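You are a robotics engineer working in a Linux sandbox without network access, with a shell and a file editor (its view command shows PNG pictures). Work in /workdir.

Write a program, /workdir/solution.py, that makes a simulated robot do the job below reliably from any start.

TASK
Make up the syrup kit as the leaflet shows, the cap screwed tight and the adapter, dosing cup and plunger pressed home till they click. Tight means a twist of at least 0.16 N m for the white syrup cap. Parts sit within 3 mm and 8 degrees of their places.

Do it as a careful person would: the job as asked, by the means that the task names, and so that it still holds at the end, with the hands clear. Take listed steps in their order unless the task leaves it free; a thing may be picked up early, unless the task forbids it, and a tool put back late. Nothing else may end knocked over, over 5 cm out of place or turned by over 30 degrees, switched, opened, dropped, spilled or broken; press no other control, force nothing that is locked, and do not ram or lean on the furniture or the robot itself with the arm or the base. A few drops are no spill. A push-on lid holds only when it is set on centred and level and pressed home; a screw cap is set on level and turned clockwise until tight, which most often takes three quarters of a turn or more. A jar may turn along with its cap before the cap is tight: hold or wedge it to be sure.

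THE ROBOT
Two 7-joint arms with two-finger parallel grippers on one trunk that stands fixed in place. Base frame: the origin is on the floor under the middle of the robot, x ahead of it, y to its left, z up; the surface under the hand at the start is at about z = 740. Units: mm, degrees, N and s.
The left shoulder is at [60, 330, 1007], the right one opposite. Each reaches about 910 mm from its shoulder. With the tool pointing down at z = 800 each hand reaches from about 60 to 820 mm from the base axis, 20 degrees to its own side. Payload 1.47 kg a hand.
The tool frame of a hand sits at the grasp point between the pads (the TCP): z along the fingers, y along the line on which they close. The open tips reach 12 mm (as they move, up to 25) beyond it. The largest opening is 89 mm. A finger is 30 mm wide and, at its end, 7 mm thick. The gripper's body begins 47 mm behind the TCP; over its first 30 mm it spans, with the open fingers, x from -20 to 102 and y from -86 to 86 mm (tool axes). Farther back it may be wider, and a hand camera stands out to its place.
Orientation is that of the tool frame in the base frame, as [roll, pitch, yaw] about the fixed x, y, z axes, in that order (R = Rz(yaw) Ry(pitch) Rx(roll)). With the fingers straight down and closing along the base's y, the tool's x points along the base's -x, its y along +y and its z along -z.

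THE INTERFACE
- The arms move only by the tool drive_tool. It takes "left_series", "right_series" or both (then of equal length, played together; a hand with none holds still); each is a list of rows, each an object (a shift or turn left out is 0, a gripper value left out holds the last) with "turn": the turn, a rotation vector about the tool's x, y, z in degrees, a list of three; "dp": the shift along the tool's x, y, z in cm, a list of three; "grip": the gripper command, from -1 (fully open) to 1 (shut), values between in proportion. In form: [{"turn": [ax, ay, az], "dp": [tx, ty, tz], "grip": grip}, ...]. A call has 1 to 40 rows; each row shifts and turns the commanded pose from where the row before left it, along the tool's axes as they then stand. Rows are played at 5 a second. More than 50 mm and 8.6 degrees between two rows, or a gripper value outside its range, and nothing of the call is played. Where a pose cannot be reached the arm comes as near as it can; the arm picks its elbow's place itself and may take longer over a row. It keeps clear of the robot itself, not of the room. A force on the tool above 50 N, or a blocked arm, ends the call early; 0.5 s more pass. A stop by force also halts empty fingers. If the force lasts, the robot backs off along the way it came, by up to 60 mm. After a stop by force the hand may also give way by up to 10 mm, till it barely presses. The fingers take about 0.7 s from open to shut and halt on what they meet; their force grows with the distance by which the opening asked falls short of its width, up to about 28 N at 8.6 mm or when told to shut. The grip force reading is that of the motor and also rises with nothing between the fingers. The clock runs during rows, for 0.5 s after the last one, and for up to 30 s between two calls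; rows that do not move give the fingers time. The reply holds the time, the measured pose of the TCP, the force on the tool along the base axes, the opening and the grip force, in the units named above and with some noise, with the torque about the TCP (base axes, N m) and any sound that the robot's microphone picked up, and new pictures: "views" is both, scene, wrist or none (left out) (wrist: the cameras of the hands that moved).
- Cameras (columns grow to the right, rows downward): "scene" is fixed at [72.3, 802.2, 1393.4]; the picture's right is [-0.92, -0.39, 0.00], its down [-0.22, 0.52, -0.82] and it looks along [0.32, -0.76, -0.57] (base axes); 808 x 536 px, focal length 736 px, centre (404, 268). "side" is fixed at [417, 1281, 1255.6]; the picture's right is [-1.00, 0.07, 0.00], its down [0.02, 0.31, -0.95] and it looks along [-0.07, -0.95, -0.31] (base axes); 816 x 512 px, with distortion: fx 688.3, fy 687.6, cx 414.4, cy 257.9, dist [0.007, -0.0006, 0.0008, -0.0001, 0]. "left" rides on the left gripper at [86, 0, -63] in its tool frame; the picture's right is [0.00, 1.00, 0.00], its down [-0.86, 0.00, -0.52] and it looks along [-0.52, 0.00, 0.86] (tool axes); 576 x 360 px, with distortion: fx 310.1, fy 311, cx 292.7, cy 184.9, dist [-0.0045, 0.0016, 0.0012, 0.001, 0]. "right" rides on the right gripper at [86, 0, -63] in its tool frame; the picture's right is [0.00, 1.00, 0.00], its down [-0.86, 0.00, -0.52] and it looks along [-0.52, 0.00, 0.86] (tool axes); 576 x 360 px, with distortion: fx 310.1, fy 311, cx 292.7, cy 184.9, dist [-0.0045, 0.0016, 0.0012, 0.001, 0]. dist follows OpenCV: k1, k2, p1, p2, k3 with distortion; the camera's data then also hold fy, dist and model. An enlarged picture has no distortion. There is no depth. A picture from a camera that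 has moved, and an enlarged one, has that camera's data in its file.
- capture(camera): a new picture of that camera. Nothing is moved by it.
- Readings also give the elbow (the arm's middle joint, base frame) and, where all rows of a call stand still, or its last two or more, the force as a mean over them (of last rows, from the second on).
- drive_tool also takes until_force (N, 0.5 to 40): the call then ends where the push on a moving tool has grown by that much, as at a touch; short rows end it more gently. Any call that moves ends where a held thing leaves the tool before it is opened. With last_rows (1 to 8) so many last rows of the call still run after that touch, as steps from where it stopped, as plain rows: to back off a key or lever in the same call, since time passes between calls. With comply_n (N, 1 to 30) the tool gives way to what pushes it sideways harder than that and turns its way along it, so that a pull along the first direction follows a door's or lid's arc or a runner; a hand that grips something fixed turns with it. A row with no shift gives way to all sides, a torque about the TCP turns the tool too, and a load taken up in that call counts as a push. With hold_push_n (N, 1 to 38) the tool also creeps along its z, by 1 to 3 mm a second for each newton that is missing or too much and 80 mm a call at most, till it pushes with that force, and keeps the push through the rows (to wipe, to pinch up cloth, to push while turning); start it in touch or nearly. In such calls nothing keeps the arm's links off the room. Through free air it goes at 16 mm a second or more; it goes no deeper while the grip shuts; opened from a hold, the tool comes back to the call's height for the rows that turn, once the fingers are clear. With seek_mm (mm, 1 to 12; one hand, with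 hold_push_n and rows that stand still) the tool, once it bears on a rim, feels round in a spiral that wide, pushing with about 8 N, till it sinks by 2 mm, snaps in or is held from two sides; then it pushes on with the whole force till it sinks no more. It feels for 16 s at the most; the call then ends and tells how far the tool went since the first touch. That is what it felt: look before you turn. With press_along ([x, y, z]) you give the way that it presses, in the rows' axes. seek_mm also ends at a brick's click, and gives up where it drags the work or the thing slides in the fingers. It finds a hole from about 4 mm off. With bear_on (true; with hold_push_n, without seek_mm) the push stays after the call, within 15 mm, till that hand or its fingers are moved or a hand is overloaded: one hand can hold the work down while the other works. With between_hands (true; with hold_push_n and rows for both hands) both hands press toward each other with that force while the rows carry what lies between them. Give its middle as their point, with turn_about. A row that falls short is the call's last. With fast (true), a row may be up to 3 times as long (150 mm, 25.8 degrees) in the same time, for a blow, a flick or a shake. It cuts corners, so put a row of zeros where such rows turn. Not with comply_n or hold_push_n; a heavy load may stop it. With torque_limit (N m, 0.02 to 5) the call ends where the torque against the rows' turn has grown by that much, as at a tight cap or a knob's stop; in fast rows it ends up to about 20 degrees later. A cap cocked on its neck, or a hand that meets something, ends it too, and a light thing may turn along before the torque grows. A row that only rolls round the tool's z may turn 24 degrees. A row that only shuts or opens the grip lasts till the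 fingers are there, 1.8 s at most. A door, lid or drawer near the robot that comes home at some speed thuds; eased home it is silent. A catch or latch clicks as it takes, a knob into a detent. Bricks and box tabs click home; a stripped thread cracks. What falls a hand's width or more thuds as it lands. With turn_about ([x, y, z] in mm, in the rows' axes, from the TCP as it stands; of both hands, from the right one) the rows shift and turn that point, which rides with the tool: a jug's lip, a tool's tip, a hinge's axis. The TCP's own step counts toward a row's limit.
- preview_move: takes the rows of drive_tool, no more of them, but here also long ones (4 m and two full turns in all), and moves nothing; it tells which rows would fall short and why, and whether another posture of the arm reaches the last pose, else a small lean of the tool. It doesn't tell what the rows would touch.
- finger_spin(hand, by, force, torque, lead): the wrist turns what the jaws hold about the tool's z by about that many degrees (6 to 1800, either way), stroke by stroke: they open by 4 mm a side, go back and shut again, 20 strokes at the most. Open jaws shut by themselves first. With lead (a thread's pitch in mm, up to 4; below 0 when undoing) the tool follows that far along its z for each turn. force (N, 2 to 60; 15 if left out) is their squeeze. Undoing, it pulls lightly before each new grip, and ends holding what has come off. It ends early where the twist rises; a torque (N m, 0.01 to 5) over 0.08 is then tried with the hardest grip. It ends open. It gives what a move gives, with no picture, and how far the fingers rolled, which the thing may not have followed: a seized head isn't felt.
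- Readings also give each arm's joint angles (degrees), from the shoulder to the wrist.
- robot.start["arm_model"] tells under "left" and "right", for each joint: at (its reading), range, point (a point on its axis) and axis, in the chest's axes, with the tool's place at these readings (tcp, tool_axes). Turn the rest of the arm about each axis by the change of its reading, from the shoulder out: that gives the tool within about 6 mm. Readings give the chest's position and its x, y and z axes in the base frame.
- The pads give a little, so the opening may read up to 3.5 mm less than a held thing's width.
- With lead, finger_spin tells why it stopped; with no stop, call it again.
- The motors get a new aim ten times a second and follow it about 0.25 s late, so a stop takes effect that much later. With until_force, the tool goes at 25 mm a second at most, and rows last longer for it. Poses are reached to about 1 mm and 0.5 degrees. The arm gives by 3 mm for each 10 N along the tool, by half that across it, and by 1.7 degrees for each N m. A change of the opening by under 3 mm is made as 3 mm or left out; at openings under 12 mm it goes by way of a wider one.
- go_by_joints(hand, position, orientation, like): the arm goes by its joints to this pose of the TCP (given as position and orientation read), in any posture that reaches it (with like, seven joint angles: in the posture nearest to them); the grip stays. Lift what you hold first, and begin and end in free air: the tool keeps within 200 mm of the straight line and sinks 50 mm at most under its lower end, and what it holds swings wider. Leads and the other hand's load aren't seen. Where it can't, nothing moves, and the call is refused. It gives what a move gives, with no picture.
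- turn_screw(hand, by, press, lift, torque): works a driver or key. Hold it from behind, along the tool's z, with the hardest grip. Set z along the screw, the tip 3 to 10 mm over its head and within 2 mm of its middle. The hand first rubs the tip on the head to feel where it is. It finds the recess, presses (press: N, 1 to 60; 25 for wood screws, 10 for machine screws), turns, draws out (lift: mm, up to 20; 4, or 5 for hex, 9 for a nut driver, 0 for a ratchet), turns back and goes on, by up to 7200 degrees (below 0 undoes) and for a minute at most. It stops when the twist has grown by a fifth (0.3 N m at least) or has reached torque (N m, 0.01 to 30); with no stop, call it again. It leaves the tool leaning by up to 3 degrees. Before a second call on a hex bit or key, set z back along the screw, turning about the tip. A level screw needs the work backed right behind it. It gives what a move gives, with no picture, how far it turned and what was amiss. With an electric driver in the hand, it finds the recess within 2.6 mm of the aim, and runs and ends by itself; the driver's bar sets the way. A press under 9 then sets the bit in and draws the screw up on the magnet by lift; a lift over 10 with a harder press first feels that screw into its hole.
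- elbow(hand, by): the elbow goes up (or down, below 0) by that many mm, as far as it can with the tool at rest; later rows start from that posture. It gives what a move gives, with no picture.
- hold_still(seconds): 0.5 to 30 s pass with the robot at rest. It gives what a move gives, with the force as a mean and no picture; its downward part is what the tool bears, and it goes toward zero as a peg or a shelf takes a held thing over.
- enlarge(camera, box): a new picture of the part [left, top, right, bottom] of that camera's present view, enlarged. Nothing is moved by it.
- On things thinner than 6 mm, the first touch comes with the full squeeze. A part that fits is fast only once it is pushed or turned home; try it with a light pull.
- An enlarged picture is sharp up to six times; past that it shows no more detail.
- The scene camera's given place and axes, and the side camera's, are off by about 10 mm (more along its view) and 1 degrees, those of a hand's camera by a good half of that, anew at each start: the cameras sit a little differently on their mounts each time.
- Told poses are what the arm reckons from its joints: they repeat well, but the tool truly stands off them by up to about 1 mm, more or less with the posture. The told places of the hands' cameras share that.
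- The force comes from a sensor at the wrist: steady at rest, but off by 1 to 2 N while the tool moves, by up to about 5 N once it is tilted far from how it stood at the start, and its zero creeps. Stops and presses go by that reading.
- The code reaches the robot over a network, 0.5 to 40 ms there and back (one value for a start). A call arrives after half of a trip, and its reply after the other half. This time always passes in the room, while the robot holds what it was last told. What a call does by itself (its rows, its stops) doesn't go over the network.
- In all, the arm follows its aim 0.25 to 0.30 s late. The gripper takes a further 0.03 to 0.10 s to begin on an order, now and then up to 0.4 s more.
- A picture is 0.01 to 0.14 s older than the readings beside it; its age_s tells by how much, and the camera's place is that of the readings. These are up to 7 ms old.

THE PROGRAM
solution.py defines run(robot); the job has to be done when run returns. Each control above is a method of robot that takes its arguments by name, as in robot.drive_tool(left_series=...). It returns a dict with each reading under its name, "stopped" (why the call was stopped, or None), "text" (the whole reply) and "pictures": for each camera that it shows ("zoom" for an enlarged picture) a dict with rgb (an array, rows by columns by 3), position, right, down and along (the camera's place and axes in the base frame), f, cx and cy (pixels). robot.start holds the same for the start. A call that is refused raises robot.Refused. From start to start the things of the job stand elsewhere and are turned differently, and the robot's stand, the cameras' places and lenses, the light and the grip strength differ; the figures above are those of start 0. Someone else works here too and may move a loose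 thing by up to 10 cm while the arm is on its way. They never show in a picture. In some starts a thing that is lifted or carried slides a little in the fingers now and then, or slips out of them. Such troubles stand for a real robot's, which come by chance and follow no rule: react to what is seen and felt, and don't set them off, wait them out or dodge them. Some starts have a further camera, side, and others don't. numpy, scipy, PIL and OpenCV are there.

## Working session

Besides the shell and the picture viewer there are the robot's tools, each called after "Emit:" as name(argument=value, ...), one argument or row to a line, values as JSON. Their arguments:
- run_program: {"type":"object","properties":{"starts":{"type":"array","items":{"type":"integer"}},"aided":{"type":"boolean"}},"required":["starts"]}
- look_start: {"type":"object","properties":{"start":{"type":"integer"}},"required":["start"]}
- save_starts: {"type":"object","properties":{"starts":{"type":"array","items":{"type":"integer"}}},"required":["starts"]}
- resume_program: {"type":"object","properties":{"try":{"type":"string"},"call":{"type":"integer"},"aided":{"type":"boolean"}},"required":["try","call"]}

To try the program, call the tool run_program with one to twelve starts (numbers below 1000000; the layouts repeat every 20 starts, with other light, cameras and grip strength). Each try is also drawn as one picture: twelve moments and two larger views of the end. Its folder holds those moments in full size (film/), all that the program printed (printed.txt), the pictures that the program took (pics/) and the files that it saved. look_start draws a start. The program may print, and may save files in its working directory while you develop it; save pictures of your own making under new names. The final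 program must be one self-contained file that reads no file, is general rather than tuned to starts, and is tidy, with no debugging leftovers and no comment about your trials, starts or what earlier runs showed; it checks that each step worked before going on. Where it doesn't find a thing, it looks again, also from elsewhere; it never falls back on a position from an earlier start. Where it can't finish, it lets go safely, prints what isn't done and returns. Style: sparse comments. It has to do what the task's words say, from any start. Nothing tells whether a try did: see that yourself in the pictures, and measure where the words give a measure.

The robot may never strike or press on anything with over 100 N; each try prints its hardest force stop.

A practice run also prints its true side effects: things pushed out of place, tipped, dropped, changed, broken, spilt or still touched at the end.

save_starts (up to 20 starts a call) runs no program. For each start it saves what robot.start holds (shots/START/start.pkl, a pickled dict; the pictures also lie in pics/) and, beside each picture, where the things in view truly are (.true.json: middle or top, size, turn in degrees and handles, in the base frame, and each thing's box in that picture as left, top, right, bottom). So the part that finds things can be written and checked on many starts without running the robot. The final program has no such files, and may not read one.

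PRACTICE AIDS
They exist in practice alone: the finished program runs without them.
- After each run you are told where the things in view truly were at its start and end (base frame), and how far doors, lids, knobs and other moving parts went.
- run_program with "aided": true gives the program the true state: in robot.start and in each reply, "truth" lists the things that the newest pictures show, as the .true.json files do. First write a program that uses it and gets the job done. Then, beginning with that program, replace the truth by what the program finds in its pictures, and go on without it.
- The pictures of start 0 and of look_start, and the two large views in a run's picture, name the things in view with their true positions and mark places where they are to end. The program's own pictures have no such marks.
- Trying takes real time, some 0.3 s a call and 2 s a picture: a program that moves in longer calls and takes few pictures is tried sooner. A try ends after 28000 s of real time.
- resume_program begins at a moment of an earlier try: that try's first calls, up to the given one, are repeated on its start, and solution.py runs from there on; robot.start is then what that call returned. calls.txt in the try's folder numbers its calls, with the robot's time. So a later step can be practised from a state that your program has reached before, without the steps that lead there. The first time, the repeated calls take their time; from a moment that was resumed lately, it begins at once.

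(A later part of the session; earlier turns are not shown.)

```bash
cd /workdir; cat dev/p3_things.py
```

```text
# ---------------------------------------------------------------- the things on the table

class Thing:
    """Something of known shape, made of boxes, with an outline to know it by. Its pose is None till it is found."""

    def __init__(self, name, marks, boxes):
        self.name, self.marks, self.boxes, self.pose = name, marks, boxes, None

    def point(self, local, pose=None):
        origin, axes = pose or self.pose
        return origin + np.asarray(local, float) @ axes.T

    def distance(self, points):
        local = (points - self.pose[0]) @ self.pose[1]
        return np.min([box_distance(local, *box) for box in self.boxes], 0)

    def hulls(self):
        return [self.point(lattice(*zip(*box))) for box in self.boxes]

    def edges(self, eye):
        return self.marks

    def likeness(self, pose, view):
        return 1.0

    def outline(self, pose, eye):
        outline = self.edges((eye - pose[0]) @ pose[1]) @ pose[1].T
        outline[:, 0] += pose[0]
        return outline


class Part(Thing):
    """A round part. Its origin is the middle of its top; profile and marks are rows of a radius and a depth below that."""

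    def __init__(self, name, profile, marks, tint, grasp, side_grasp):
        super().__init__(name, marks, None)
        self.radii, self.depths = np.array(profile, float).T
        self.height, self.radius = self.depths[-1], self.radii.max()
        self.tint, self.grasp, self.side_grasp = np.array(tint), grasp, side_grasp
        faces = np.vstack([[0, 1], unit(np.column_stack([np.diff(self.depths), np.diff(self.radii)])), [0, -1]])
        corners = [(r, d, faces[i], faces[i + 1]) for i, (r, d) in enumerate(profile)]
        corners += [(r, d, *[[1, 0] if d else [0, 1]] * 2) for r, d in marks]
        rims, normals, sharp = [], [], []
        for r, d, above, below in corners:
            rims.append(ring(-d * UP, r, int(np.clip(3.5 * r, 10, 56))))
            outward = unit(rims[-1][:, 0] * LEVEL)
            normals.append(np.stack([outward * face[0] + UP * face[1] for face in (above, below)], 1))
            sharp += [not 0.8 < np.dot(above, below) < 1] * len(outward)
        self.rims, self.normals, self.sharp = np.vstack(rims), np.vstack(normals), np.array(sharp)

    def distance(self, points):
        local = (points - self.pose[0]) @ self.pose[1]
        flat = np.stack([np.hypot(local[..., 0], local[..., 1]), -local[..., 2]], -1)
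        return np.min([box_distance(flat, (-99, d0), (max(r0, r1), d1)) for r0, r1, d0, d1 in self.stages()], 0)

    def stages(self):
        return [s for s in zip(self.radii, self.radii[1:], self.depths, self.depths[1:]) if s[3] > s[2]]

    def hulls(self):
        return [self.point(self.rims[:, 0])]

    def spheres(self):
        """Rows of x, y, z and radius that roughly fill the part."""
        depths = np.linspace(min(self.height / 2, 8), self.height - min(self.height / 2, 8), int(self.height / 10))
        return np.column_stack([-np.outer(depths, UP), np.interp(depths, self.depths, self.radii) + 2])

    def drop(self, axis):
        """How far the origin lies above the lowest point when the part leans along axis."""
        return float(np.max(self.depths * axis[2] + self.radii * np.hypot(axis[0], axis[1])))

    def width(self, start, end):
        return 2 * np.interp(np.linspace(start, end, 30), self.depths, self.radii).max()

    def holds(self, level):
        """Ways to take the part as it stands or lies: the fingers' slant to its axis, its pose in the tool frame, its width."""
        lean = angle(self.pose[1][:, 2], UP)
        if 45 < lean < 125:
            depth, middle = self.side_grasp, self.point(-self.side_grasp * UP)
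            bite = min(middle[2] - level(middle) - 3, 17)
            ways = [(lean - tilt, 0, share * bite - 15.5 * abs(np.sin(np.radians(tilt))), self.width(depth - 7, depth))
                    for tilt in (45, 35, 22, 0, -25)[:5 if self.height > 15 else 4] for share in (1, 0.6)]
        elif lean <= 45:
            depth = self.grasp
            ways = [(slant, 9 if slant else 0, 0, self.width(0, depth)) for slant in (0, 17, 34)]
        else:
            depth = max(self.height - 10, 8)
            ways = [(slant, -9, 0, self.width(depth, self.height)) for slant in (135, 155)]
        for slant, along_tips, past_axis, width in ways:
            for side in (1, -1) if slant else (1,):
                axes = rot([0, side * slant, 0]) @ downward(0)
                origin = [side * along_tips, 0, finger_reach(width)] - axes @ [-side * past_axis, 0, -depth]
                yield slant, (origin, axes), width

    def likeness(self, pose, view):
        """How well the colour at that pose agrees with the part's own."""
        depths = np.linspace(0.5, self.height / 2, 5)
        inside = np.vstack([ring(-d * UP, 0.7 * np.interp(d, self.depths, self.radii), 12)[:, 0] for d in depths])
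        points = self.point(inside, pose)
        if view.shows(points).sum() < 5:
            return 0.0
        misses = np.linalg.norm(chroma(sample(view.shade, view.project(points[view.shows(points)]))) - self.tint, axis=-1)
        return float(np.clip(1.7 - np.percentile(misses, 30) / 0.35, 0, 1))

    def edges(self, eye):
        facing = (self.normals * (eye - self.rims[:, :1])).sum(-1) > 0
        pieces = [self.rims[np.where(self.sharp, facing.any(1), facing[:, 0] != facing[:, 1])]]
        for r0, r1, d0, d1 in self.stages():
            cosine = (r0 - (r1 - r0) / (d1 - d0) * (eye[2] + d0)) / max(np.hypot(eye[0], eye[1]), 1e-6)
            for side in (1, -1) if abs(cosine) < 0.97 and d1 - d0 > 2.2 else ():
                outward = heading(azimuth(eye) + side * np.degrees(np.arccos(cosine)))
                count = int((d1 - d0) * length(unit(eye) * LEVEL) / 1.2) + 1
                pieces.append(line(r0 * outward - d0 * UP, r1 * outward - d1 * UP, count))
        outline = np.vstack(pieces)
        points, rays = outline[:, :1], eye - outline[:, :1]
        depths = np.concatenate([self.depths[:-1] + 0.01, np.linspace(0, self.height, 30)])
        shares = (-depths - points[..., 2]) / np.where(rays[..., 2], rays[..., 2], 1e-9)
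        away = np.linalg.norm((points + shares[..., None] * rays)[..., :2], axis=-1)
        return outline[~((shares > 0.002) & (away < np.interp(depths, self.depths, self.radii) - 0.08)).any(1)]


class Room:
    BIG_HOLE, SMALL_HOLE, PLUNGER_STAND = [-22.05, 0, 0], [34.07, 0, 0], [-39, -175, 80]

    def __init__(self):
        self.wall = -545.0
        self.board = Thing('board', rectangle((-150, -330), (150, 330), 8), [((-150, -330, -8), (150, 330, 0))])
        self.stands = Thing('stands', None, [((-55, y - 16, 0), (-23, y + 16, 26)) for y in (-175, -128)])
        self.holder = Thing('holder', np.vstack([rectangle((-52.07, -28), (52.07, 28), 4), ring(self.BIG_HOLE, 20.65, 48),
                                                 ring(self.SMALL_HOLE, 8.18, 24)]), [((-52, -28, -36), (52, 28, 0))])
        self.leaflet = Thing('leaflet', np.vstack([rectangle((38, 15), (165, 85), 5), ring([73, 50, 0], 24, 30)]),
                             [((-215, -10, -120), (215, 300, 3))])
        self.bottle = Part('bottle', [(12.47, 0), (12.47, 18), (20.1, 32), (20.1, 94)], [(9.35, 0)], (0.25, -0.1), 16, 55)
        self.adapter = Part('adapter', [(12.05, 0), (12.05, 1.8), (9.05, 1.8), (9.05, 11.2), (7.8, 12.6)], [(2.15, 0)],
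                            (-0.5, -0.05), 4, 7)
        self.cap = Part('cap', [(15, 0), (15.9, 0.9), (15.9, 20)], [], (0, 0), 12, 10)
        self.cup = Part('cup', [(18.05, 0), (18.05, 20.3)], [(18.05, 5), (18.05, 10), (18.05, 15)], (0, 0), 9, 10)
        self.barrel = Part('barrel', [(13, 0), (13, 2), (7.6, 2), (7.6, 66.8), (5.2, 70), (2, 70), (2, 76)],
                           [(6.3, 0)], (0, 0), 8, 35)
        self.plunger = Part('plunger', [(9.05, 0), (9.05, 2), (5.25, 2), (5.25, 80)], [], (0.35, 0.65), 8, 32)
        self.parts = [self.bottle, self.adapter, self.cap, self.cup, self.barrel, self.plunger]
        self.kit = [self.holder]

    def shift_kit(self, thing, pose):
        """Sets a thing's pose; where it belongs to the kit, the rest of that goes along."""
        if thing in self.kit:
            moved = pose if thing is self.holder else (self.holder.pose[0] + pose[0] - thing.pose[0], self.holder.pose[1])
            for member in self.kit[::-1]:
                member.pose = compose(moved, relative(self.holder.pose, member.pose))
        thing.pose = pose

    def things(self, ignore=()):
        things = [self.board, self.stands, self.holder, self.leaflet, *self.parts]
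        return [thing for thing in things if thing.pose and thing not in ignore]

    def distance(self, points, ignore=()):
        """To the table, the wall on the right, the robot's stand and the things found so far."""
        bounds = [points[..., 2] - TABLE_Z, points[..., 1] - self.wall, box_distance(points, (-300, -420, 0), (130, 420, 880))]
        return np.min(bounds + [thing.distance(points) for thing in self.things(ignore)], 0)

    def level(self, point):
        """The height of the board or the table under a point."""
        return BOARD_Z if self.board.distance(np.array([point[0], point[1], BOARD_Z - 1])) < 0 else TABLE_Z

    def seen(self, thing):
        """A function that gives what a view shows of the thing's outline at a pose."""
        def outline_at(pose, view):
            outline = thing.outline(pose, view.eye)
            outline = outline[view.shows(outline[:, 0])]
            path = outline[:, :1] + np.geomspace(1.5, 200, 24)[:, None] * unit(view.eye - outline[:, :1])
            for other in self.things([thing, self.board, self.leaflet]):
                clear = (other.distance(path) > -0.3).all(1)
                outline, path = outline[clear], path[clear]
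            return outline
        return outline_at

    def search(self, thing, view, poses, span, cell, spread, tries=3):
        """Tries the poses, each shifted by up to span on the level, and fits the best; returns the pose and its merit."""
        outline_at = self.seen(thing)
        outlines = [thing.outline(pose, view.eye) if span > 60 else outline_at(pose, view) for pose in poses]
        choices = [(pose, outline) for pose, outline in zip(poses, outlines) if len(outline) >= 12]
        if not choices:
            return None, 0.0
        middle = np.vstack([outline[:, 0] for _, outline in choices]).mean(0)
        found = scan(view, [outline for _, outline in choices], (middle, np.eye(3)), span, cell)
        results = []
        for i in np.argsort([-score for score, _ in found])[:tries]:
            pose = choices[i][0]
            pose, support = fit(outline_at, (pose[0] + found[i][1], pose[1]), [view], spread, 2.5 * cell)
            shown = len(outline_at(pose, view)) / len(thing.outline(pose, view.eye))
            results.append((pose, support * min(1.0, shown / 0.5) * thing.likeness(pose, view)))
        return max(results, key=lambda result: result[1])

    def find_flat(self, thing, view):
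        """Looks for the board, the holder or the leaflet anywhere in a wide picture."""
        middle, yaws, slope, cell = {
            self.board: ([470, 0, BOARD_Z], np.arange(-14, 15, 2), 0, 5.0),
            self.holder: ([470, 0, HOLDER_Z], np.arange(0, 360, 6), 0, 2.5),
            self.leaflet: ([700, 0, TABLE_Z], np.arange(-125, -54, 3), 62, 2.5)}[thing]
        poses = [(np.array(middle, float), rot([0, 0, yaw]) @ rot([slope, 0, 0])) for yaw in yaws]
        return self.search(thing, view, poses, 400, cell, [9, 9, 4, 0.5, 0.5, 4], 5)

    def find_part(self, part, view, spot):
        """Looks for a part, standing or lying in any way, round the place where a spot on the table is seen."""
        size, poses = np.hypot(part.height / 2, part.radius), []
        level = HOLDER_Z if self.holder.distance(spot + 20 * UP) < -4 else self.level(spot)
        for lean in (0, 17, 34, 60, 86, 180):
            for yaw in np.linspace(0, 360, int(1.5 * size * np.sin(np.radians(lean))) + 1, endpoint=False):
                axis = rot([0, 0, yaw]) @ rot([0, lean, 0]) @ UP
                middle = view.onto(view.project(spot), level + part.drop(axis) - axis[2] * part.height / 2)
                poses.append((middle + axis * part.height / 2, upright(axis)))
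        return self.search(part, view, poses, 14 + 0.5 * size, 1.0, [5, 5, 3, 8, 8, 0], 4)

    def spots(self, view, known):
        """Places on the table where something stands out that is none of the known things, the clearest first."""
        ground = cv2.medianBlur(np.clip(view.shade * 45, 0, 255).astype(np.uint8), 55) / np.float32(45)
        change = blur(view.shade, 1.2) - blur(ground, 1.2)
        light = change.mean(-1)
        odd = np.linalg.norm(chroma(change), axis=-1) + 0.25 * np.maximum(light, 0) + 0.3 * np.maximum(-light - 0.35, 0)
        places = view.onto(np.stack(np.meshgrid(*map(np.arange, view.size)), -1), BOARD_Z + 8)
        free = ((places[..., 0] > 205) & (places[..., 0] < 850) & (np.abs(places[..., 1]) < 540)).astype(np.uint8)
        for hull in [hull for thing in known for hull in thing.hulls()]:
            if ((hull - view.eye) @ view.axes[:, 2]).min() > 20:
                cv2.fillConvexPoly(free, cv2.convexHull(view.project(hull).astype(np.int32)), 0)
        for *centre, radius in view.screen:
            cv2.circle(free, view.project(np.array(centre)).astype(int).tolist(), int(1.4 * radius * view.scale(centre)), 0, -1)
        odd = cv2.morphologyEx(np.minimum(odd, 0.4) * cv2.erode(free, np.ones((5, 5))), cv2.MORPH_OPEN, np.ones((4, 4)))
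        odd = blur(odd, 4)
        peaks = (odd == ndimage.maximum_filter(odd, 17)) & (odd > 0.03)
        return places[peaks][np.argsort(-odd[peaks])]
```

```bash
cd /workdir; cat dev/p4_arm.py
```

```text
# ---------------------------------------------------------------- moving

class Arm:
    def __init__(self, robot, hand, room):
        self.robot, self.hand, self.room = robot, hand, room
        self.chain = Chain(robot.start, hand)
        self.mount = np.zeros(6)
        self.reply = robot.start
        self.part = self.hold = self.other = None
        self.snaps = 0
        centres, radii = self.chain.spheres(self.joints, gripper_spheres(FULL_OPENING))
        room.wall = min(room.wall, (centres[0, :, 1] - radii).min() - 15)

    def reading(self, name):
        return np.array(self.reply[f'{self.hand}_{name}'], float)

    @property
    def pose(self):
        return self.reading('position'), Rotation.from_euler('xyz', self.reading('orientation'), degrees=True).as_matrix()

    @property
    def joints(self):
        return self.reading('joint angles')

    @property
    def opening(self):
        return float(self.reading('width'))

    @property
    def load(self):
        """Spheres, in the tool frame, for the part in the hand."""
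        return placed(self.hold, self.part.spheres()) if self.part else np.zeros((0, 4))

    def call(self, control, **arguments):
        """Calls one of the robot's controls; returns whether something stopped it."""
        self.reply = self.other.reply = getattr(self.robot, control)(**arguments)
        self.snaps += any(re.match('heard.*(snap|click)', row) for row in self.reply['text'].splitlines())
        if self.part and self.opening < 3:
            lost, self.part = self.part, None
            raise Trouble(f'the {lost.name} slipped out of the fingers')
        return bool(self.reply['stopped'])

    def play(self, rows, **options):
        return self.call('drive_tool', **{self.hand + '_series': rows}, **options)

    def move(self, position, rotation=None, step=25.0, turn=8.0, **options):
        """A straight move from the measured pose."""
        here = self.pose
        goal = np.array(position, float), here[1] if rotation is None else rotation
        shift, spin = goal[0] - here[0], rotvec(here[1].T @ goal[1])
        count = int(np.clip(np.ceil(max(length(shift) / step, length(spin) / turn)), 1, 40))
        return self.play([{'dp': (shift @ blend(here, goal, i / count)[1] / count / 10).tolist(),
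                           'turn': (spin / count).tolist()} for i in range(count)], **options)

    def shift(self, by, **options):
        return self.move(self.pose[0] + by, **options)

    def settle(self, goal, rotation, point, within=0.2):
        """Brings a point that rides with the tool to the goal, correcting what the arm misses."""
        for _ in range(4):
            far = length(compose(self.pose, (point, rotation))[0] - goal) > 3
            if self.move(goal - rotation @ point, rotation, step=8, **({'until_force': 6} if far else {})):
                raise Trouble(f'the {self.hand} hand met something')
            if length(compose(self.pose, (point, rotation))[0] - goal) < within:
                break

    def can_move(self, by, margin=10):
        position, R = self.pose
        joints, reached = self.chain.inverse(position + np.outer([0.33, 0.67, 1], by), R, [self.joints] * 3)
        return reached.all() and self.clearance(joints).min() > min(margin, self.clearance(self.joints)[0] - 1)

    def bear(self, force, spot):
        """Pushes down with that force, making up for the arm's drift so as to stay over the spot."""
        position, R = self.pose
        felt, outward = self.reading('force'), unit((position - self.chain.points[0]) * LEVEL)
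        slide = (spot - position + 0.15 * felt) * LEVEL - 0.2 * (force - max(felt[2], 0)) * outward
        self.play([{'dp': (slide @ R / 30).tolist()}] * 3 + [{}] * 2, hold_push_n=force, bear_on=True)

    def ease_off(self):
        force = max(self.reading('force')[2], 0)
        self.shift(force * (0.3 * UP + 0.2 * unit((self.pose[0] - self.chain.points[0]) * LEVEL)), step=3)

    def grip(self, opening):
        self.play([{'grip': float(np.clip(1 - 2 * opening / FULL_OPENING, -1, 1))}])
        return self.opening

    def rest(self, seconds=0.5):
        """Lets the arm come to rest; returns the mean force."""
        self.call('hold_still', seconds=seconds)
        return self.reading('force')

    def screen(self, with_load=True):
        """Spheres, in the base frame, for the fingers and what they hold."""
        spheres = gripper_spheres(self.opening) + [0, 0, 0, 1.5]
        return placed(self.pose, np.vstack([spheres[spheres[:, 0] < 20], self.load[:None if with_load else 0]]))

    def pixels(self, points):
        """Where points lie in the camera's full picture, and how deep."""
        position, R = self.pose
        axes = R @ CAMERA_AXES
        local = (np.atleast_2d(points) - position - R @ CAMERA_PLACE - axes @ self.mount[:3]) @ axes @ rot(self.mount[3:])
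        depth = np.maximum(local[:, 2:], 1)
        return CAMERA_CENTRE + CAMERA_FOCAL * local[:, :2] / depth, depth

    def view(self, picture, with_load=True):
        """The camera is taken to ride on the tool as that is read, so that pictures and moves agree."""
        axes = np.array([picture[k] for k in ('right', 'down', 'along')]).T
        place = self.pose[0] + axes @ CAMERA_AXES.T @ CAMERA_PLACE
        return View({**picture, 'position': place}, self.mount, self.screen(with_load))

    def picture(self):
        self.rest()
        return self.view(self.robot.capture(camera=self.hand)['pictures'][self.hand])

    def close_up(self, points, margin, with_load=True):
        """An enlarged picture that takes in the points, with a margin (mm) around them."""
        pixels, depth = self.pixels(points)
        half = np.ptp(pixels, axis=0) / 2 + CAMERA_FOCAL * margin / depth.min()
        half = CAMERA_SIZE * np.clip((half / CAMERA_SIZE).max(), 1 / 12, 0.48)
        middle = np.clip((pixels.min(0) + pixels.max(0)) / 2, half, CAMERA_SIZE - half)
        box = [int(round(v)) for v in (*(middle - half), *(middle + half))]
        return self.view(self.robot.enlarge(camera=self.hand, box=box)['pictures']['zoom'], with_load)

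    def clearance(self, joints, opening=None, ignore=()):
        """For each posture, the least gap to the room and the other arm."""
        hand = np.vstack([gripper_spheres(self.opening if opening is None else opening), self.load])
        centres, radii = self.chain.spheres(joints, hand)
        gaps = self.room.distance(centres, ignore) - radii - np.where(radii > 30, 12, 0)
        if self.other not in ignore:
            others, sizes = self.other.chain.spheres(self.other.joints, gripper_spheres(self.other.opening))
            big, large = radii > 8.5, sizes > 8.5
            between = np.linalg.norm(centres[:, big, None] - others[0, large], axis=-1) - sizes[large]
            gaps[:, big] = np.minimum(gaps[:, big], between.min(-1) - radii[big] - 25)
        return gaps.min(1)

    def postures(self, positions, rotations):
        """Elbow-up postures for a batch of poses, and which of them are reached."""
        positions = np.atleast_2d(positions)
        rotations = np.broadcast_to(rotations, (len(positions), 3, 3))
        way = positions - 200 * rotations[:, :, 2] - self.chain.points[0]
        bearing = np.degrees(np.arctan2(way[:, 1], way[:, 0]))
        yaw = np.degrees(np.arctan2(-rotations[:, 0, 1], rotations[:, 1, 1])) + 180
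        joints, reached = np.tile([0.0, 0, 0, 110, 0, 65, 0], (len(positions), 1)), np.zeros(len(positions), bool)
        joints[:, 0] = -self.chain.side * bearing
        joints[:, 6] = (self.chain.side * (yaw - bearing) + 180) % 360 - 180
        for wrist in (0, 70, -70):
            left = np.flatnonzero(~reached & (np.linalg.norm(way, axis=1) < 780))
            if len(left):
                found, good = self.chain.inverse(positions[left], rotations[left], joints[left] + [0, 0, 0, 0, wrist, 0, 0])
                good &= (np.abs(found[:, 4]) < 120) & (found[:, 5] > -50) & (found[:, 5] < 130) & (found[:, 3] > 25)
                joints[left[good]], reached[left[good]] = found[good], True
        return joints, reached

    def route(self, goal):
        """Postures that lead to the goal, as low as they can while keeping clear of things."""
        here = self.joints
        seeds = np.linspace(here, goal, int(np.abs(goal - here)[:6].max() / 35) + 2)
        tcp, tool = self.chain.forward(seeds)[:2]
        ways = [[goal]] if len(seeds) == 2 else []
        for rise, back in ((0, 0), (50, 0), (120, 30), (200, 80), (280, 140)):
            lifted = tcp + back * unit((self.chain.points[0] - tcp) * LEVEL)
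            lifted[:, 2] = np.maximum(tcp[:, 2], max(tcp[[0, -1], 2].min() + rise, tcp[[0, -1], 2].max() if rise else 0))
            vias, reached = self.chain.inverse(lifted, tool, seeds)
            needed = reached & (np.linalg.norm(lifted - tcp, axis=1) > 15)
            ways.append([via if lift else seed for i, (via, seed, lift) in enumerate(zip(vias, seeds, needed))
                         if lift or 0 < i < len(seeds) - 1] + [goal])
        ways += [[np.append(via, roll), goal] for via in (RAISED, PARKED) for roll in (here[6], goal[6])]
        ends = self.clearance(np.array([here, goal])) - 2
        for margin in (30, 12):
            for way in ways:
                path = np.vstack([np.linspace(a, b, int(np.abs(b - a).max() / 3) + 2) for a, b in zip([here] + way, way)])
                gone = np.linalg.norm(self.chain.forward(path)[0][:, None] - tcp[[0, -1]], axis=-1)
                if (self.clearance(path) >= np.minimum(margin, (ends + np.maximum(gone - 60, 0) / 10).min(1))).all():
                    return way
        raise Trouble(f'no free way for the {self.hand} arm')

    def travel(self, goal, pose=None):
        """Goes by the joints to a posture; pose is the exact pose that the posture stands for."""
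        for via in self.route(goal):
            start, count = self.joints, int(np.abs(via - self.joints)[:6].max() / 50) + 1
            for i in range(1, count + 1):
                joints = start + (via - start) * i / count
                exact = pose and via is goal and i == count
                self.step_to(joints, pose if exact else tuple(v[0] for v in self.chain.forward(joints)[:2]))

    def step_to(self, joints, pose):
        try:
            stopped = self.call('go_by_joints', hand=self.hand, position=pose[0].tolist(), like=joints.tolist(),
                                orientation=Rotation.from_matrix(pose[1]).as_euler('xyz', degrees=True).tolist())
        except self.robot.Refused:
            stopped = np.abs(joints - self.joints).max() > 120 or self.move(*pose)
        if stopped or length(self.pose[0] - pose[0]) > 6:
            raise Trouble(f'the {self.hand} arm did not get to its goal')

    def go(self, position, rotation):
        joints, reached = self.postures(position, rotation)
        if not reached[0]:
            raise Trouble(f'a pose is out of the {self.hand} arm\'s reach')
        self.travel(joints[0], (position, rotation))

    def park(self):
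        if np.abs(self.joints[:6] - PARKED).max() > 8:
            self.travel(np.append(PARKED, np.clip(self.joints[6], -150, 150)))


def viewpoint(target, yaw, tilt, distance, aside=(0, 0)):
    """The tool's pose from which its camera sees the target at that distance."""
    R = downward(yaw, tilt)
    return target - distance * R @ CAMERA_AXES @ unit([*aside, 1]) - R @ CAMERA_PLACE, R
```

```bash
cd /workdir; cat dev/p5_look.py dev/p6_job.py
```

```text
# ---------------------------------------------------------------- finding things

class Surveyor:
    """Keeps the room's picture of where things are up to date."""

    def __init__(self, room, arms):
        self.room, self.arms = room, arms
        self.calibrated, self.rounds = [], 0

    def lookouts(self):
        """Takes each arm to places from which it overlooks the table, other ones in each round."""
        middle = self.room.board.pose[0] * [1, 0.6, 0] if self.room.board.pose else np.array([480.0, 0, 0])
        swing, out = ((0, 0), (45, 60), (-45, -50), (20, 130))[self.rounds % 4]
        self.rounds += 1
        for arm in self.arms:
            arm.other.park()
            arm.grip(FULL_OPENING)
            for x, y, yaw, tilt in (-120, 200, 180, 22), (80, 160, 0, 38):
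                R = downward(yaw + swing * arm.chain.side, tilt)
                try:
                    arm.go(middle + [x, (y + out) * arm.chain.side, 1200] - R @ CAMERA_PLACE, R)
                except Trouble:
                    continue
                yield arm

    def find_fixtures(self):
        room, views = self.room, []
        best = {room.board: (None, 0.72), room.holder: (None, 0.55), room.leaflet: (None, 0.6)}
        while not all(pose for pose, _ in best.values()):
            if len(views) > 12:
                raise Trouble('the board, the holder or the leaflet was not found')
            for arm in self.lookouts():
                views.append((arm, arm.picture()))
                for thing in best:
                    best[thing] = max(best[thing], room.find_flat(thing, views[-1][1]), key=lambda found: found[1])
            for thing in best:
                thing.pose = best[thing][0]
            room.stands.pose = room.board.pose
        for arm in self.arms:
            self.calibrate(arm)
        for arm, view in views:
            view.remount(arm.mount)
        for thing in room.board, room.leaflet:
            self.refit(thing, [view for _, view in views], 14)
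        room.stands.pose = room.board.pose
        room.plunger.pose = room.board.point(room.PLUNGER_STAND), np.eye(3)

    def refit(self, thing, views, reach):
        outline_at = self.room.seen(thing)
        views = [view for view in views if len(outline_at(thing.pose, view)) > 0.4 * len(thing.marks)]
        if views:
            thing.pose = fit(outline_at, thing.pose, views, [9, 9, 2, 0.1, 0.1, 2], reach)[0]

    def calibrate(self, arm):
        """Works out how the camera sits on the hand from close looks at the holder from all sides."""
        room, holder = self.room, self.room.holder
        corners, views, seen = holder.marks[::6, 0], [], []
        arm.other.park()
        behind = azimuth(arm.chain.points[0] - holder.pose[0])
        for yaw, tilt, distance, aside in ((-130, 0, 260, 0), (-50, 15, 230, 0.3), (30, 5, 300, -0.3), (130, 20, 230, 0)):
            poses = [viewpoint(holder.pose[0], behind + yaw * share, tilt + more, distance, (aside, -0.1))
                     for more in (0, -15, 15) for share in (1, 0.8, 1.2, 0.5)]
            joints, reached = arm.postures(*map(np.array, zip(*poses)))
            for i in np.flatnonzero(reached & (arm.clearance(joints) > 25))[:1]:
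                arm.travel(joints[i], poses[i])
                arm.rest()
                view = arm.close_up(holder.hulls()[0], 22)
                pose, merit = room.search(holder, view, [holder.pose], 28, 1.2, [5, 5, 6, 1, 1, 3])
                if merit > 0.55:
                    views.append(view)
                    seen.append(view.project(holder.point(corners, pose)))
        start = np.concatenate([np.zeros(6), holder.pose[0][:2], [HOLDER_Z, azimuth(holder.pose[1][:, 0])]])

        def misses(x):
            points = holder.point(corners, (x[6:9], rot(x[9] * UP)))
            for view in views:
                view.remount(x[:6])
            return np.concatenate([(view.project(points) - pixels).ravel() / view.scale(x[6:9]) for view, pixels in zip(views, seen)]
                                  + [(x - start) / [5, 5, 5, 0.6, 0.6, 0.6, 10, 10, 1, 3]])

        result = least_squares(misses, start)
        if len(views) < 3 or np.std(result.fun) > 0.5:
            raise Trouble(f'the looks of the {arm.hand} camera at the holder do not agree')
        arm.mount, holder.pose = result.x[:6], (result.x[6:9], rot(result.x[9] * UP))

    def survey(self):
        """Finds the holder again, and all the parts that are not in the kit."""
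        raise NotImplementedError

    def look(self, arm, thing, tilt):
        """Measures a thing near the hand, from two places where there is room. tilt: how far it may lean unexpectedly."""
        room, views = self.room, []
        aside = -50 * unit(arm.pose[1][:, 0] * LEVEL)
        if not arm.can_move(aside):
            aside = 45 * UP
        for shift in [None, aside, -aside] if arm.can_move(aside) else [None]:
            if shift is not None:
                arm.shift(shift)
            if len(views) < 2:
                arm.rest()
                views.append(arm.close_up(thing.point(thing.edges(UP * 1e3)[:, 0]), 12))
        spread = [5, 5, 2, tilt, tilt, 3 if thing is room.holder else 0]
        found = [room.search(thing, view, [thing.pose], 12, 0.5, spread) for view in views]
        fits = [fit(room.seen(thing), pose, views, spread, 1.2) for pose, _ in found if pose]
        pose, support = max(fits, key=lambda result: result[1], default=(None, 0))
        if support < 0.4:
            raise Trouble(f'the {thing.name} is not where it was')
        room.shift_kit(thing, pose)

    def look_in_hand(self, arm):
        part, room = arm.part, self.room
        arm.rest()
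        pose = compose(arm.pose, arm.hold)
        view = arm.close_up(part.point(part.rims[:, 0], pose), 5, with_load=False)
        pose, support = fit(room.seen(part), pose, [view], [1.5, 0.7, 1, 4, 4, 4], 2.5, arm.pose[1])
        if support > 0.4:
            arm.hold = relative(arm.pose, pose)
        return support > 0.4


# ---------------------------------------------------------------- the job

ROLLS = rot(np.outer(np.arange(0, 360, 15), UP))
Seat = namedtuple('Seat', 'base mouth depth enough')
Reach = namedtuple('Reach', 'worth rotation joints')
Plan = namedtuple('Plan', 'arm hold width opening pick place goal')


class Job:
    def __init__(self, robot):
        room = self.room = Room()
        self.arms = left, right = Arm(robot, 'left', room), Arm(robot, 'right', room)
        left.other, right.other = right, left
        self.eyes = Surveyor(room, self.arms)
        self.seats = {room.bottle: Seat(room.holder, room.BIG_HOLE, 32, 20),
                      room.adapter: Seat(room.bottle, [0, 0, 0], 10.8, 6),
                      room.cap: Seat(room.adapter, [0, 0, 0], 16.3, 7),
                      room.cup: Seat(room.cap, [0, 0, 0], 20.3, 10),
                      room.barrel: Seat(room.holder, room.SMALL_HOLE, 32, 16),
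                      room.plunger: Seat(room.barrel, [0, 0, 0], 66, 20)}

    def over_seat(self, part, depth):
        """The part's pose when its lower end is that deep in its seat."""
        seat = self.seats[part]
        return seat.base.point(seat.mouth) + (part.height - depth) * UP, np.eye(3)

    def reach(self, arm, pose, hold, opening, rise=None, ignore=()):
        """The best way for the hand to have a part at that pose, and the posture from which to go there."""
        R = pose[1] @ ROLLS @ hold[1].T
        R = R[R[:, 2, 2] < -0.35]
        if not len(R):
            return None
        positions = pose[0] - R @ hold[0]
        near, reached = arm.postures(positions, R)
        far, too = arm.chain.inverse(positions + (rise * UP if rise else -65 * R[:, :, 2]), R, near)
        ignore = (arm.other, *ignore)
        gap, room = arm.clearance(near, opening, ignore), arm.clearance(far, opening, ignore)
        strain = (np.abs(near[:, 4]) / 15 + np.maximum(np.abs(near[:, 6]) - 110, 0) / 10 + np.abs(near[:, 6]) / 100
                  + np.maximum(70 - near[:, 3], 0) / 6 + np.maximum(25 - arm.chain.room(far), 0) / 4)
        worth = np.where(reached & too & (gap > 1) & (room > 8), np.minimum(gap, 10) + np.minimum(room, 45) / 6 - strain, -np.inf)
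        best = worth.argmax()
        return Reach(worth[best], R[best], far[best]) if np.isfinite(worth[best]) else None

    def picks(self, part, steepest):
        """The possible ways to pick a part up with the fingers slanting no more than that to its axis, the best first."""
        picks = []
        for slant, hold, width in part.holds(self.room.level):
            for arm in self.arms if slant <= steepest else ():
                for spare in 14, 6:
                    pick = self.reach(arm, part.pose, hold, width + spare, ignore=[part])
                    if pick:
                        pick = pick._replace(worth=pick.worth + spare / 3 - slant / 15)
                        picks.append(Plan(arm, hold, width, width + spare, pick, None, None))
                        break
        return sorted(picks, key=lambda plan: -plan.pick.worth)[:10]

    def complete(self, picks, part, goal):
        """The best of the picks with which the part can be brought to the goal."""
        plans = [plan._replace(place=self.reach(plan.arm, goal, plan.hold, plan.width + 10, 70, [part])) for plan in picks]
        return max((plan for plan in plans if plan.place), key=lambda plan: plan.pick.worth + plan.place.worth, default=None)

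    def free_places(self, part):
        """Poses in which the part can be put down on the board: standing before lying, and near the holder."""
        room = self.room
        spots = room.board.point(lattice(np.arange(-100, 61, 40), np.arange(-270, 271, 45), [0]))
        gaps = np.min([thing.distance(spots + 10 * UP) for thing in room.things([room.board, part])], 0)
        spots = spots[np.argsort(np.linalg.norm(spots - room.holder.pose[0], axis=1) - 6 * np.minimum(gaps, 90))[:5]]
        standing = [] if part in (room.barrel, room.plunger) else [UP]
        for axis in standing + [unit(heading(yaw) + 0.09 * UP) for yaw in (180, 120, 240, 75, 285)]:
            for spot in spots:
                yield spot + axis * LEVEL * part.height / 2 + (part.drop(axis) + 8) * UP, upright(axis)

    def choose(self, part):
        """A plan that takes the part to its seat or, where that can't be done in one go, to a better place."""
        picks = self.picks(part, 68 if part.height > 50 else 0)
        plan = self.complete(picks, part, self.over_seat(part, self.seats[part].enough))
        if plan and plan.pick.worth > 3:
            return plan
        picks = self.picks(part, 180)
        for goal in self.free_places(part):
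            detour = self.complete(picks, part, goal)
            if detour and (not plan or detour.pick.worth > plan.pick.worth + 3):
                return detour._replace(goal=goal)
            if detour:
                break
        if not plan:
            raise Trouble(f'there is no way to take the {part.name}')
        return plan

    def pick_up(self, part):
        for _ in range(3):
            plan, before = self.choose(part), part.pose
            arm = plan.arm
            arm.other.park()
            arm.travel(plan.pick.joints)
            arm.grip(plan.opening)
            self.eyes.look(arm, part, 6)
            if length(part.pose[0] - before[0]) < 5 and angle(part.pose[1][:, 2], before[1][:, 2]) < 8:
                break
        axis = part.pose[1][:, 2] if angle(part.pose[1][:, 2], UP) > 4 else UP
        R = align(plan.pick.rotation @ plan.hold[1][:, 2], axis) @ plan.pick.rotation
        arm.settle(part.pose[0] - 24 * R[:, 2], R, plan.hold[0], 0.5)
        goal = part.pose[0] - R @ plan.hold[0]
        if arm.move(goal, R, step=5, until_force=5) and length(arm.pose[0] - goal) > 2.5:
            raise Trouble(f'the fingers met something beside the {part.name}')
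        hold = relative(arm.pose, (part.pose[0], upright(axis)))
        if not -4.5 < arm.grip(0) - plan.width < 1.5:
            raise Trouble(f'the fingers did not shut on the {part.name}')
        arm.part, arm.hold, part.pose = part, (hold[0] * [1, 0, 1], hold[1]), None
        arm.shift(30 * UP, step=6)
        return plan

    def carry(self, plan, goal):
        """Lifts the part over everything and takes it to above the goal."""
        arm = plan.arm
        tallest = max(np.vstack(thing.hulls())[:, 2].max() for thing in self.room.things([self.room.leaflet]))
        spheres = placed(arm.pose, arm.load)
        rise = max(tallest + 15 - (spheres[:, 2] - spheres[:, 3]).min(), 0)
        for share in 1, 0.5:
            if rise > 5 and arm.can_move(share * rise * UP):
                arm.shift(share * rise * UP, step=15)
                break
        R = plan.place.rotation
        position = goal[0] - R @ arm.hold[0]
        joints, reached = arm.chain.inverse(position, R, plan.place.joints)
        arm.travel(joints[0] if reached[0] else plan.place.joints)

    def let_go(self, arm, opening=None):
        arm.part = None
        arm.grip(opening or arm.opening + 12)
        arm.shift(-30 * arm.pose[1][:, 2], step=8)
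        for by in -35 * arm.pose[1][:, 2], 35 * UP:
            if arm.can_move(by):
                arm.shift(by)
                break

    def put_down(self, plan):
        arm, part, goal = plan.arm, plan.arm.part, plan.goal
        self.carry(plan, (goal[0] + 45 * UP, goal[1]))
        self.eyes.look_in_hand(arm)
        R = align(arm.pose[1] @ arm.hold[1][:, 2], goal[1][:, 2]) @ arm.pose[1]
        arm.settle(goal[0] + 4 * UP, R, arm.hold[0], 1)
        arm.shift(-18 * UP, step=3, until_force=3)
        part.pose = compose(arm.pose, arm.hold)
        self.let_go(arm)
        self.eyes.look(arm, part, 6)

    def set_in(self, plan):
        """Lowers the part in the hand into its seat."""
        arm, part = plan.arm, plan.arm.part
        seat = self.seats[part]
        self.carry(plan, self.over_seat(part, -50))
        self.eyes.look(arm, seat.base, 0.1 if seat.base is self.room.holder else 1)
        self.eyes.look_in_hand(arm)
        mouth, end = seat.base.point(seat.mouth), part.point(-part.height * UP, arm.hold)
        R = align(arm.pose[1] @ arm.hold[1][:, 2], UP) @ arm.pose[1]

        def depth():
            return (mouth - arm.pose[0] - arm.pose[1] @ end)[2]

        arm.settle(mouth + 3 * UP, R, end)
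        arm.shift((depth() - min(seat.depth + 2, 45)) * UP, step=2, until_force=3)
        if depth() < seat.enough:
            arm.play([{}] * 3, hold_push_n=8, seek_mm=2.5, press_along=(-UP @ arm.pose[1]).tolist())
        if depth() < seat.enough:
            raise Trouble(f'the {part.name} did not go into its place')

    def install(self, part):
        for _ in range(4):
            plan = self.pick_up(part)
            if not plan.goal:
                break
            self.put_down(plan)
        else:
            raise Trouble(f'the {part.name} could not be brought into a good position')
        arm = plan.arm
        self.set_in(plan)
        if part is self.room.cap:
            self.screw(arm, 6)
        pose = compose(arm.pose, arm.hold)
        self.let_go(arm)
        home = self.over_seat(part, self.seats[part].depth)
        part.pose = pose if part is self.room.plunger else (home[0] + UP, home[1])
        self.eyes.look(arm, part, 3)
        self.room.kit.append(part)

    def hover(self, part, hold, opening, prefer=None):
        """Brings a hand over a part of the kit and measures the part; returns the arm."""
        ways = [(arm, self.reach(arm, (part.pose[0], np.eye(3)), hold, opening, ignore=[part])) for arm in self.arms]
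        ways = [(arm, way) for arm, way in ways if way]
        if not ways:
            raise Trouble(f'no way to reach the {part.name}')
        arm, way = max(ways, key=lambda pair: pair[1].worth + 5 * (length(pair[0].pose[0] - part.pose[0]) < 150))
        arm.other.park()
        arm.travel(way.joints)
        arm.grip(opening)
        self.eyes.look(arm, part, 2)
        return arm

    def press(self, part):
        """Presses a part with the shut fingertips till it clicks."""
        tips = finger_reach(0) * UP
        arm = self.hover(part, (tips + UP, downward(0)), 0)
        snaps = arm.snaps
        arm.settle(part.pose[0] + 4 * UP, align(arm.pose[1][:, 2], -UP) @ arm.pose[1], tips, 0.5)
        arm.move(arm.pose[0] * LEVEL + (self.over_seat(part, self.seats[part].depth + 4)[0][2] + tips[2]) * UP, step=2, until_force=4)
        spot = arm.pose[0]
        for force in 6, 12, 18, 24, 30, 36:
            if arm.snaps == snaps:
                arm.bear(force, spot)
        arm.ease_off()
        arm.shift(65 * UP)
        if arm.snaps == snaps:
            raise Trouble(f'the {part.name} did not click')
        part.pose = part.pose[0] * LEVEL + self.over_seat(part, self.seats[part].depth)[0] * UP, part.pose[1]

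    def screw(self, arm, push):
        """One clockwise stroke with the cap in the fingers; returns its angle, if the twist of a tight cap ended it."""
        spot, before = arm.pose[0], arm.joints[6]
        for force in np.arange(6, push + 1, 6):
            arm.bear(force, spot)
        rows = int(min(160 + arm.chain.side * arm.joints[6], 320) / 8)
        stopped = arm.play([{'turn': [0, 0, 8]}] * max(rows, 1), hold_push_n=push, torque_limit=TWIST, bear_on=True,
                           turn_about=arm.hold[0].tolist())
        tight = stopped and 'torque' in arm.reply['stopped']
        arm.ease_off()
        return abs(arm.joints[6] - before) if tight else None

    def tighten(self, cap):
        _, hold, width = next(cap.holds(self.room.level))
        arm = self.hover(cap, hold, width + 14)
        for push in 18, 18, 18, 24, 24:
            joints = arm.joints
            joints[6] = arm.chain.side * 160
            arm.travel(joints)
            self.eyes.look(arm, cap, 1)
            R = align(arm.pose[1][:, 2], -UP) @ arm.pose[1]
            arm.settle(cap.pose[0] + 16 * UP, R, hold[0], 0.3)
            arm.move(cap.pose[0] - R @ hold[0], R, step=5, until_force=5)
            arm.grip(0)
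            arm.hold = hold
            turned = self.screw(arm, push)
            self.let_go(arm, width + 14)
            if turned is not None:
                return
        raise Trouble('the cap did not come tight')
```

```bash
cd /workdir; cat dev/dbg.py dev/dbg2.py dev/c2.py; cat /tmp/dv.py; cat /tmp/pl.py; cat /tmp/fp.py; cat /tmp/sp.py; ls runs | tail -30; ls shots | head -30
```

```text
import pickle, os, time
np.set_printoptions(precision=2, suppress=True, linewidth=170)
_call=Arm.call
VERB=[False]
def _logged(self, control, **a):
    try: return _call(self,control,**a)
    finally: _show(self,control)
def _show(self,control):
    r=self.reply; h=self.hand
    extra=[l for l in r['text'].split('\n') if not l.startswith(('time','left_','right_','chest','left joints','right joints','stops so far'))]
    extra=[e.replace('the force on the tool changed by as much as was asked','FORCE').replace('stopped in row','stop').replace(' hand)',')').split('; the commanded')[0] for e in extra]
    if VERB[0] or extra: print('    ',h[0],control[:5],'t',r['time'],r[h+'_position'],'F',r[h+'_force'],'Tz',r[h+'_torque'][2],'w',r[h+'_width'],*extra)
Arm.call=_logged
KNOWN={}
def truth(r):
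    KNOWN.update({t['name'].split()[-1]:t for t in r.get('truth',[])}); return dict(KNOWN)
def true_pose(n,t):
    c=np.array(t['centre'],float); R=rot([0,0,t['yaw']])@rot([t['tilt'],0,0])
    if n=='board': return np.r_[c[:2],748],rot([0,0,t['yaw']+90])
    if n=='holder': return c+18*R[:,2],R
    if n=='leaflet':
        Z=rot([0,0,t['yaw']]); return c*[1,1,0]+[0,0,740]+Z@[0,-96,0],Z@rot([62,0,0])
    return c+R[:,2]*t['size'][2]/2,upright(R[:,2])
def truth_room(T,room=None):
    room=room or Room()
    for n,t in T.items():
        if hasattr(room,n): getattr(room,n).pose=true_pose(n,t)
    room.stands.pose=room.board.pose
    return room
def arms_for(robot,room):
    L,R=Arm(robot,'left',room),Arm(robot,'right',room); L.other,R.other=R,L
    return L,R
def dump(name,o): pickle.dump(o,open(name+'.pkl','wb'))
def rgb_of(v): return np.clip(np.exp(v.shade)-9.5,0,255).astype('u1')
def raw(v): return dict(rgb=rgb_of(v),position=v.told[0],right=v.told[1][:,0],down=v.told[1][:,1],along=v.told[1][:,2],f=v.focal[0],fy=v.focal[1],cx=v.centre[0]+.5,cy=v.centre[1]+.5,screen=v.screen,mount=np.r_[(v.eye-v.told[0])@v.told[1],rotvec(v.told[1].T@v.axes)])
def cooked(d,mount=None): return View(d,d['mount'] if mount is None else mount,d['screen'])
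DATA=[]; ROBOT=[]
def now_truth(): return dict(KNOWN)
class Tap:
    def __init__(s,r): s._r=r; s.start=r.start; s.Refused=r.Refused; truth(r.start); s.n=0
    def __getattr__(s,k):
        f=getattr(s._r,k)
        def g(**a):
            s.n+=1; r=f(**a); truth(r); return r
        return g
def state(room): return {t.name:t.pose for t in room.things()}
def err(name,pose):
    if name not in KNOWN or pose is None: return ''
    t=true_pose(name,KNOWN[name]); return 'err %s %.1f'%(pose[0]-t[0],angle(pose[1][:,2],t[1][:,2]))
VIEWS=[]
_cu=Arm.close_up
def _cu2(self,*a,**k):
    v=_cu(self,*a,**k); VIEWS.append(v); return v
Arm.close_up=_cu2
LASTFIT=[0]
_fit=fit
def fit(*a,**k):
    r=_fit(*a,**k); LASTFIT[0]=r[1]; return r
def wrap(cls,name,thing_of):
    f=getattr(cls,name)
    def g(self,arm,*a):
        VIEWS.clear(); th=thing_of(arm,a); st=state(self.room); hold=arm.hold; start=th.pose or compose(arm.pose,arm.hold)
        try: return f(self,arm,*a)
        finally:
            pose=th.pose or compose(arm.pose,arm.hold)
            DATA.append(dict(kind=name,name=th.name,views=[raw(v) for v in VIEWS],state=st,start=start,pose=pose,T=now_truth(),tool=arm.pose,hold=hold,args=a[1:],kit=[k.name for k in self.room.kit]))
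            print('  #%d'%ROBOT[0].n,name,arm.hand[0],th.name,'sup %.2f'%LASTFIT[0],'moved',(pose[0]-start[0]) if th.pose else arm.hold[0]-hold[0],'%.1f'%angle(pose[1][:,2],start[1][:,2]),err(th.name,pose))
    setattr(cls,name,g)
wrap(Surveyor,'look',lambda arm,a:a[0]); wrap(Surveyor,'look_in_hand',lambda arm,a:arm.part)
def logged(cls,name):
    f=getattr(cls,name)
    def g(self,*a,**k):
        print('#%d'%ROBOT[0].n,name,*[getattr(x,'name',getattr(x,'hand','')) for x in a]); return f(self,*a,**k)
    setattr(cls,name,g)
for n in('pick_up','set_in','put_down','press','screw','tighten'): logged(Job,n)
_cal=Surveyor.calibrate
def _cal2(self,arm):
    _cal(self,arm); print('mount',arm.mount,err('holder',self.room.holder.pose))
Surveyor.calibrate=_cal2
def run(robot):
    robot=Tap(robot); ROBOT.append(robot); job=Job(robot); room=job.room
    try:
        for a in sorted(job.arms,key=lambda a:-abs(a.pose[0][1])): a.park()
        job.eyes.find_fixtures(); print(*[err(n,getattr(room,n).pose) for n in('board','leaflet','plunger')])
        for a in job.eyes.lookouts():
            v=a.picture(); tr_=truth_room(KNOWN); z={}
            for p in tr_.parts:
                if p.pose is None: continue
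                c=np.vstack(p.hulls()); m=c.mean(0)
                if v.shows(c).all(): z[p.name]=raw(a.close_up(m+np.r_[np.random.normal(0,5,2),0],65))
            DATA.append(dict(kind='survey',hand=a.hand,wide=raw(v),zoom=z,state=state(room),T=now_truth()))
        for p in room.parts[:5]: p.pose=true_pose(p.name,KNOWN[p.name])
        for p in room.parts:
            job.install(p)
            if p is room.cap: job.tighten(p)
            elif p in(room.adapter,room.cup,room.plunger): job.press(p)
    except Trouble as e: print('TROUBLE',e)
    finally: dump('data',DATA)
exec(open('/workdir/dev/off.py').read())
def room_of(d):
    room=Room()
    for n,p in d['state'].items(): getattr(room,n).pose=p
    return room
def overlay(d,k,pose=None,text=None):
    room=room_of(d); th=getattr(room,d['name']); v=cooked(d['views'][k])
    return show(v,room.seen(th)(pose or d['pose'],v)[:,0],text or d['kind']+' '+d['name'],11)
if __name__=='__main__':
    D=pickle.load(open(glob.glob('/workdir/runs/%s*/data.pkl'%sys.argv[1])[0],'rb')); ims=[]
    for d in D:
        if d['kind']!='survey' and (len(sys.argv)<3 or d['name'] in sys.argv[2:]):
            ims+=[overlay(d,k) for k in range(len(d['views']))]
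    grid(ims,4,480)
exec(open('/workdir/dev/off.py').read())
for s in range(20):
    st,T=shot(s); job=Job(Rb(st)); room=truth_room(T,job.room); o=[]; t0=time.time()
    for p in room.parts:
        if p.pose is None: o.append(p.name[:3]+'?'); continue
        try:
            pl=job.choose(p); o.append('%s %s%.0f/%.0f%s'%(p.name[:3],pl.arm.hand[0],pl.pick.worth,pl.place.worth,'R' if pl.goal else '')+(' b%.0f o%.0f'%(rotvec(pl.hold[1]@downward(0).T)[1],pl.opening) if p.name=='barrel' or pl.goal else ''))
        except Trouble as e: o.append(p.name[:3]+' NONE')
        p.pose=job.over_seat(p,job.seats[p].depth)
    print(s,*o,'t%.1f'%(time.time()-t0),sep=' | ')
exec(open('/tmp/flat.py').read().split("if __name__")[0])
from multiprocessing import Pool
cv2.setNumThreads(1)
def one(a):
    s,d=a; TR=truth_room(d['T']); lines=[]; ims=[]
    # calibrate on the true holder (stands in for the real calibration)
    for v in d['views']:
        if 'holder' not in v['zoom']: continue
        room=Room(); V=cooked(v['zoom']['holder']); pose,m=room.search(room.holder,V,[TR.holder.pose],25,1.5,[5,5,.1,.1,.1,3],1)
        v['off']=pose[0]-TR.holder.pose[0]
    rng=np.random.default_rng(s)
    for v in d['views']:
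        for n,z in v['zoom'].items():
            if n=='holder': continue
            off=v.get('off',next((w['off'] for w in d['views'] if 'off' in w),np.zeros(3)))
            room=Room()
            for k in('board','holder','leaflet','stands'): getattr(room,k).pose=getattr(TR,k).pose
            z=dict(z); z['position']=z['position']-off; V=cooked(z); tp=getattr(TR,n); mid=tp.point([0,0,-tp.height/2]); spot=V.onto(V.project(mid),756)+np.r_[rng.normal(0,4,2),0]
            t0=time.time(); res=[room.find_part(p,V,spot) for p in room.parts]; k=[p.name for p in room.parts].index(n)
            pose=res[k][0]; ms=[r[1] for r in res]
            lines.append('%d %-7s '%(s,n)+' '.join('%.2f'%m+'*'*(i==k) for i,m in enumerate(ms))+'  err %.1f %.0f'%(length(pose[0]-tp.pose[0]),angle(pose[1][:,2],tp.pose[1][:,2]))+' t%.1f'%(time.time()-t0)+(' WRONG' if np.argmax(ms)!=k else ''))
            ims.append((n,show(V,room.parts[k].outline(pose,V.eye)[:,0],'%d %.2f'%(s,ms[k]))))
    return lines,ims
if __name__=='__main__':
    S=[x for x in surveys() if len(sys.argv)<2 or str(x[0]) in sys.argv[1:]]
    with Pool(2) as P: out=P.map(one,S,1)
    L=[l for o in out for l in o[0]]
    print('\n'.join(sorted((l for l in L if ' plunger' not in l),key=lambda l:l.split()[1])))
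    pickle.dump([i for o in out for i in o[1]],open('/tmp/ims.pkl','wb'))
exec(open('/tmp/flat.py').read().split("if __name__")[0])
ims=[]
want=[int(a) for a in sys.argv[1:]]
for s,d in surveys():
    TR=truth_room(d['T']); t0=time.time(); out=[]
    best={p.name:[] for p in TR.parts}; nf=[]
    for v in d['views']:
        V=cooked(v['wide']); known=[TR.holder,TR.leaflet,TR.stands]
        S=TR.spots(V,known); f=0; px=V.project(S)
        hit=np.zeros(len(S),bool)
        for p in TR.parts:
            if p.pose is None: continue
            h=p.hulls()[0]
            if not V.shows(h).mean()>.6: best[p.name].append('.'); continue
            hull=cv2.convexHull(V.project(h).astype(np.float32))
            dist=np.array([cv2.pointPolygonTest(hull,tuple(map(float,q)),True) for q in px])
            k=np.flatnonzero(dist>-8); hit[k]=True
            best[p.name].append(str(k[0]) if len(k) else 'X')
        nf.append((~hit).sum())
        if s in want:
            im=show(V,S[hit],str(s),24)
            for q in px[~hit]: cv2.circle(im,q.astype(int).tolist(),4,(0,0,255),1)
            ims.append(im)
    print(s,*[n[:3]+':'+','.join(b) for n,b in best.items()],'false',*nf,round(time.time()-t0,1))
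if ims: grid(ims,2 if len(ims)==4 else 4,None if len(ims)==4 else 480)
009_start12
010_start12
011_start12
012_start12
013_start12
014_start12
015_start12
016_start12
017_start12
018_start12
019_start12
020_start12
021_start12
022_start20
022_start21
023_start22
023_start23
023_start24
023_start25
023_start26
023_start28
023_start30
023_start31
023_start34
023_start38
024_start12
025_start12
026_start12
027_start12
028_start12
0
1
10
11
12
13
14
15
16
17
18
19
2
3
4
5
6
7
8
9
```

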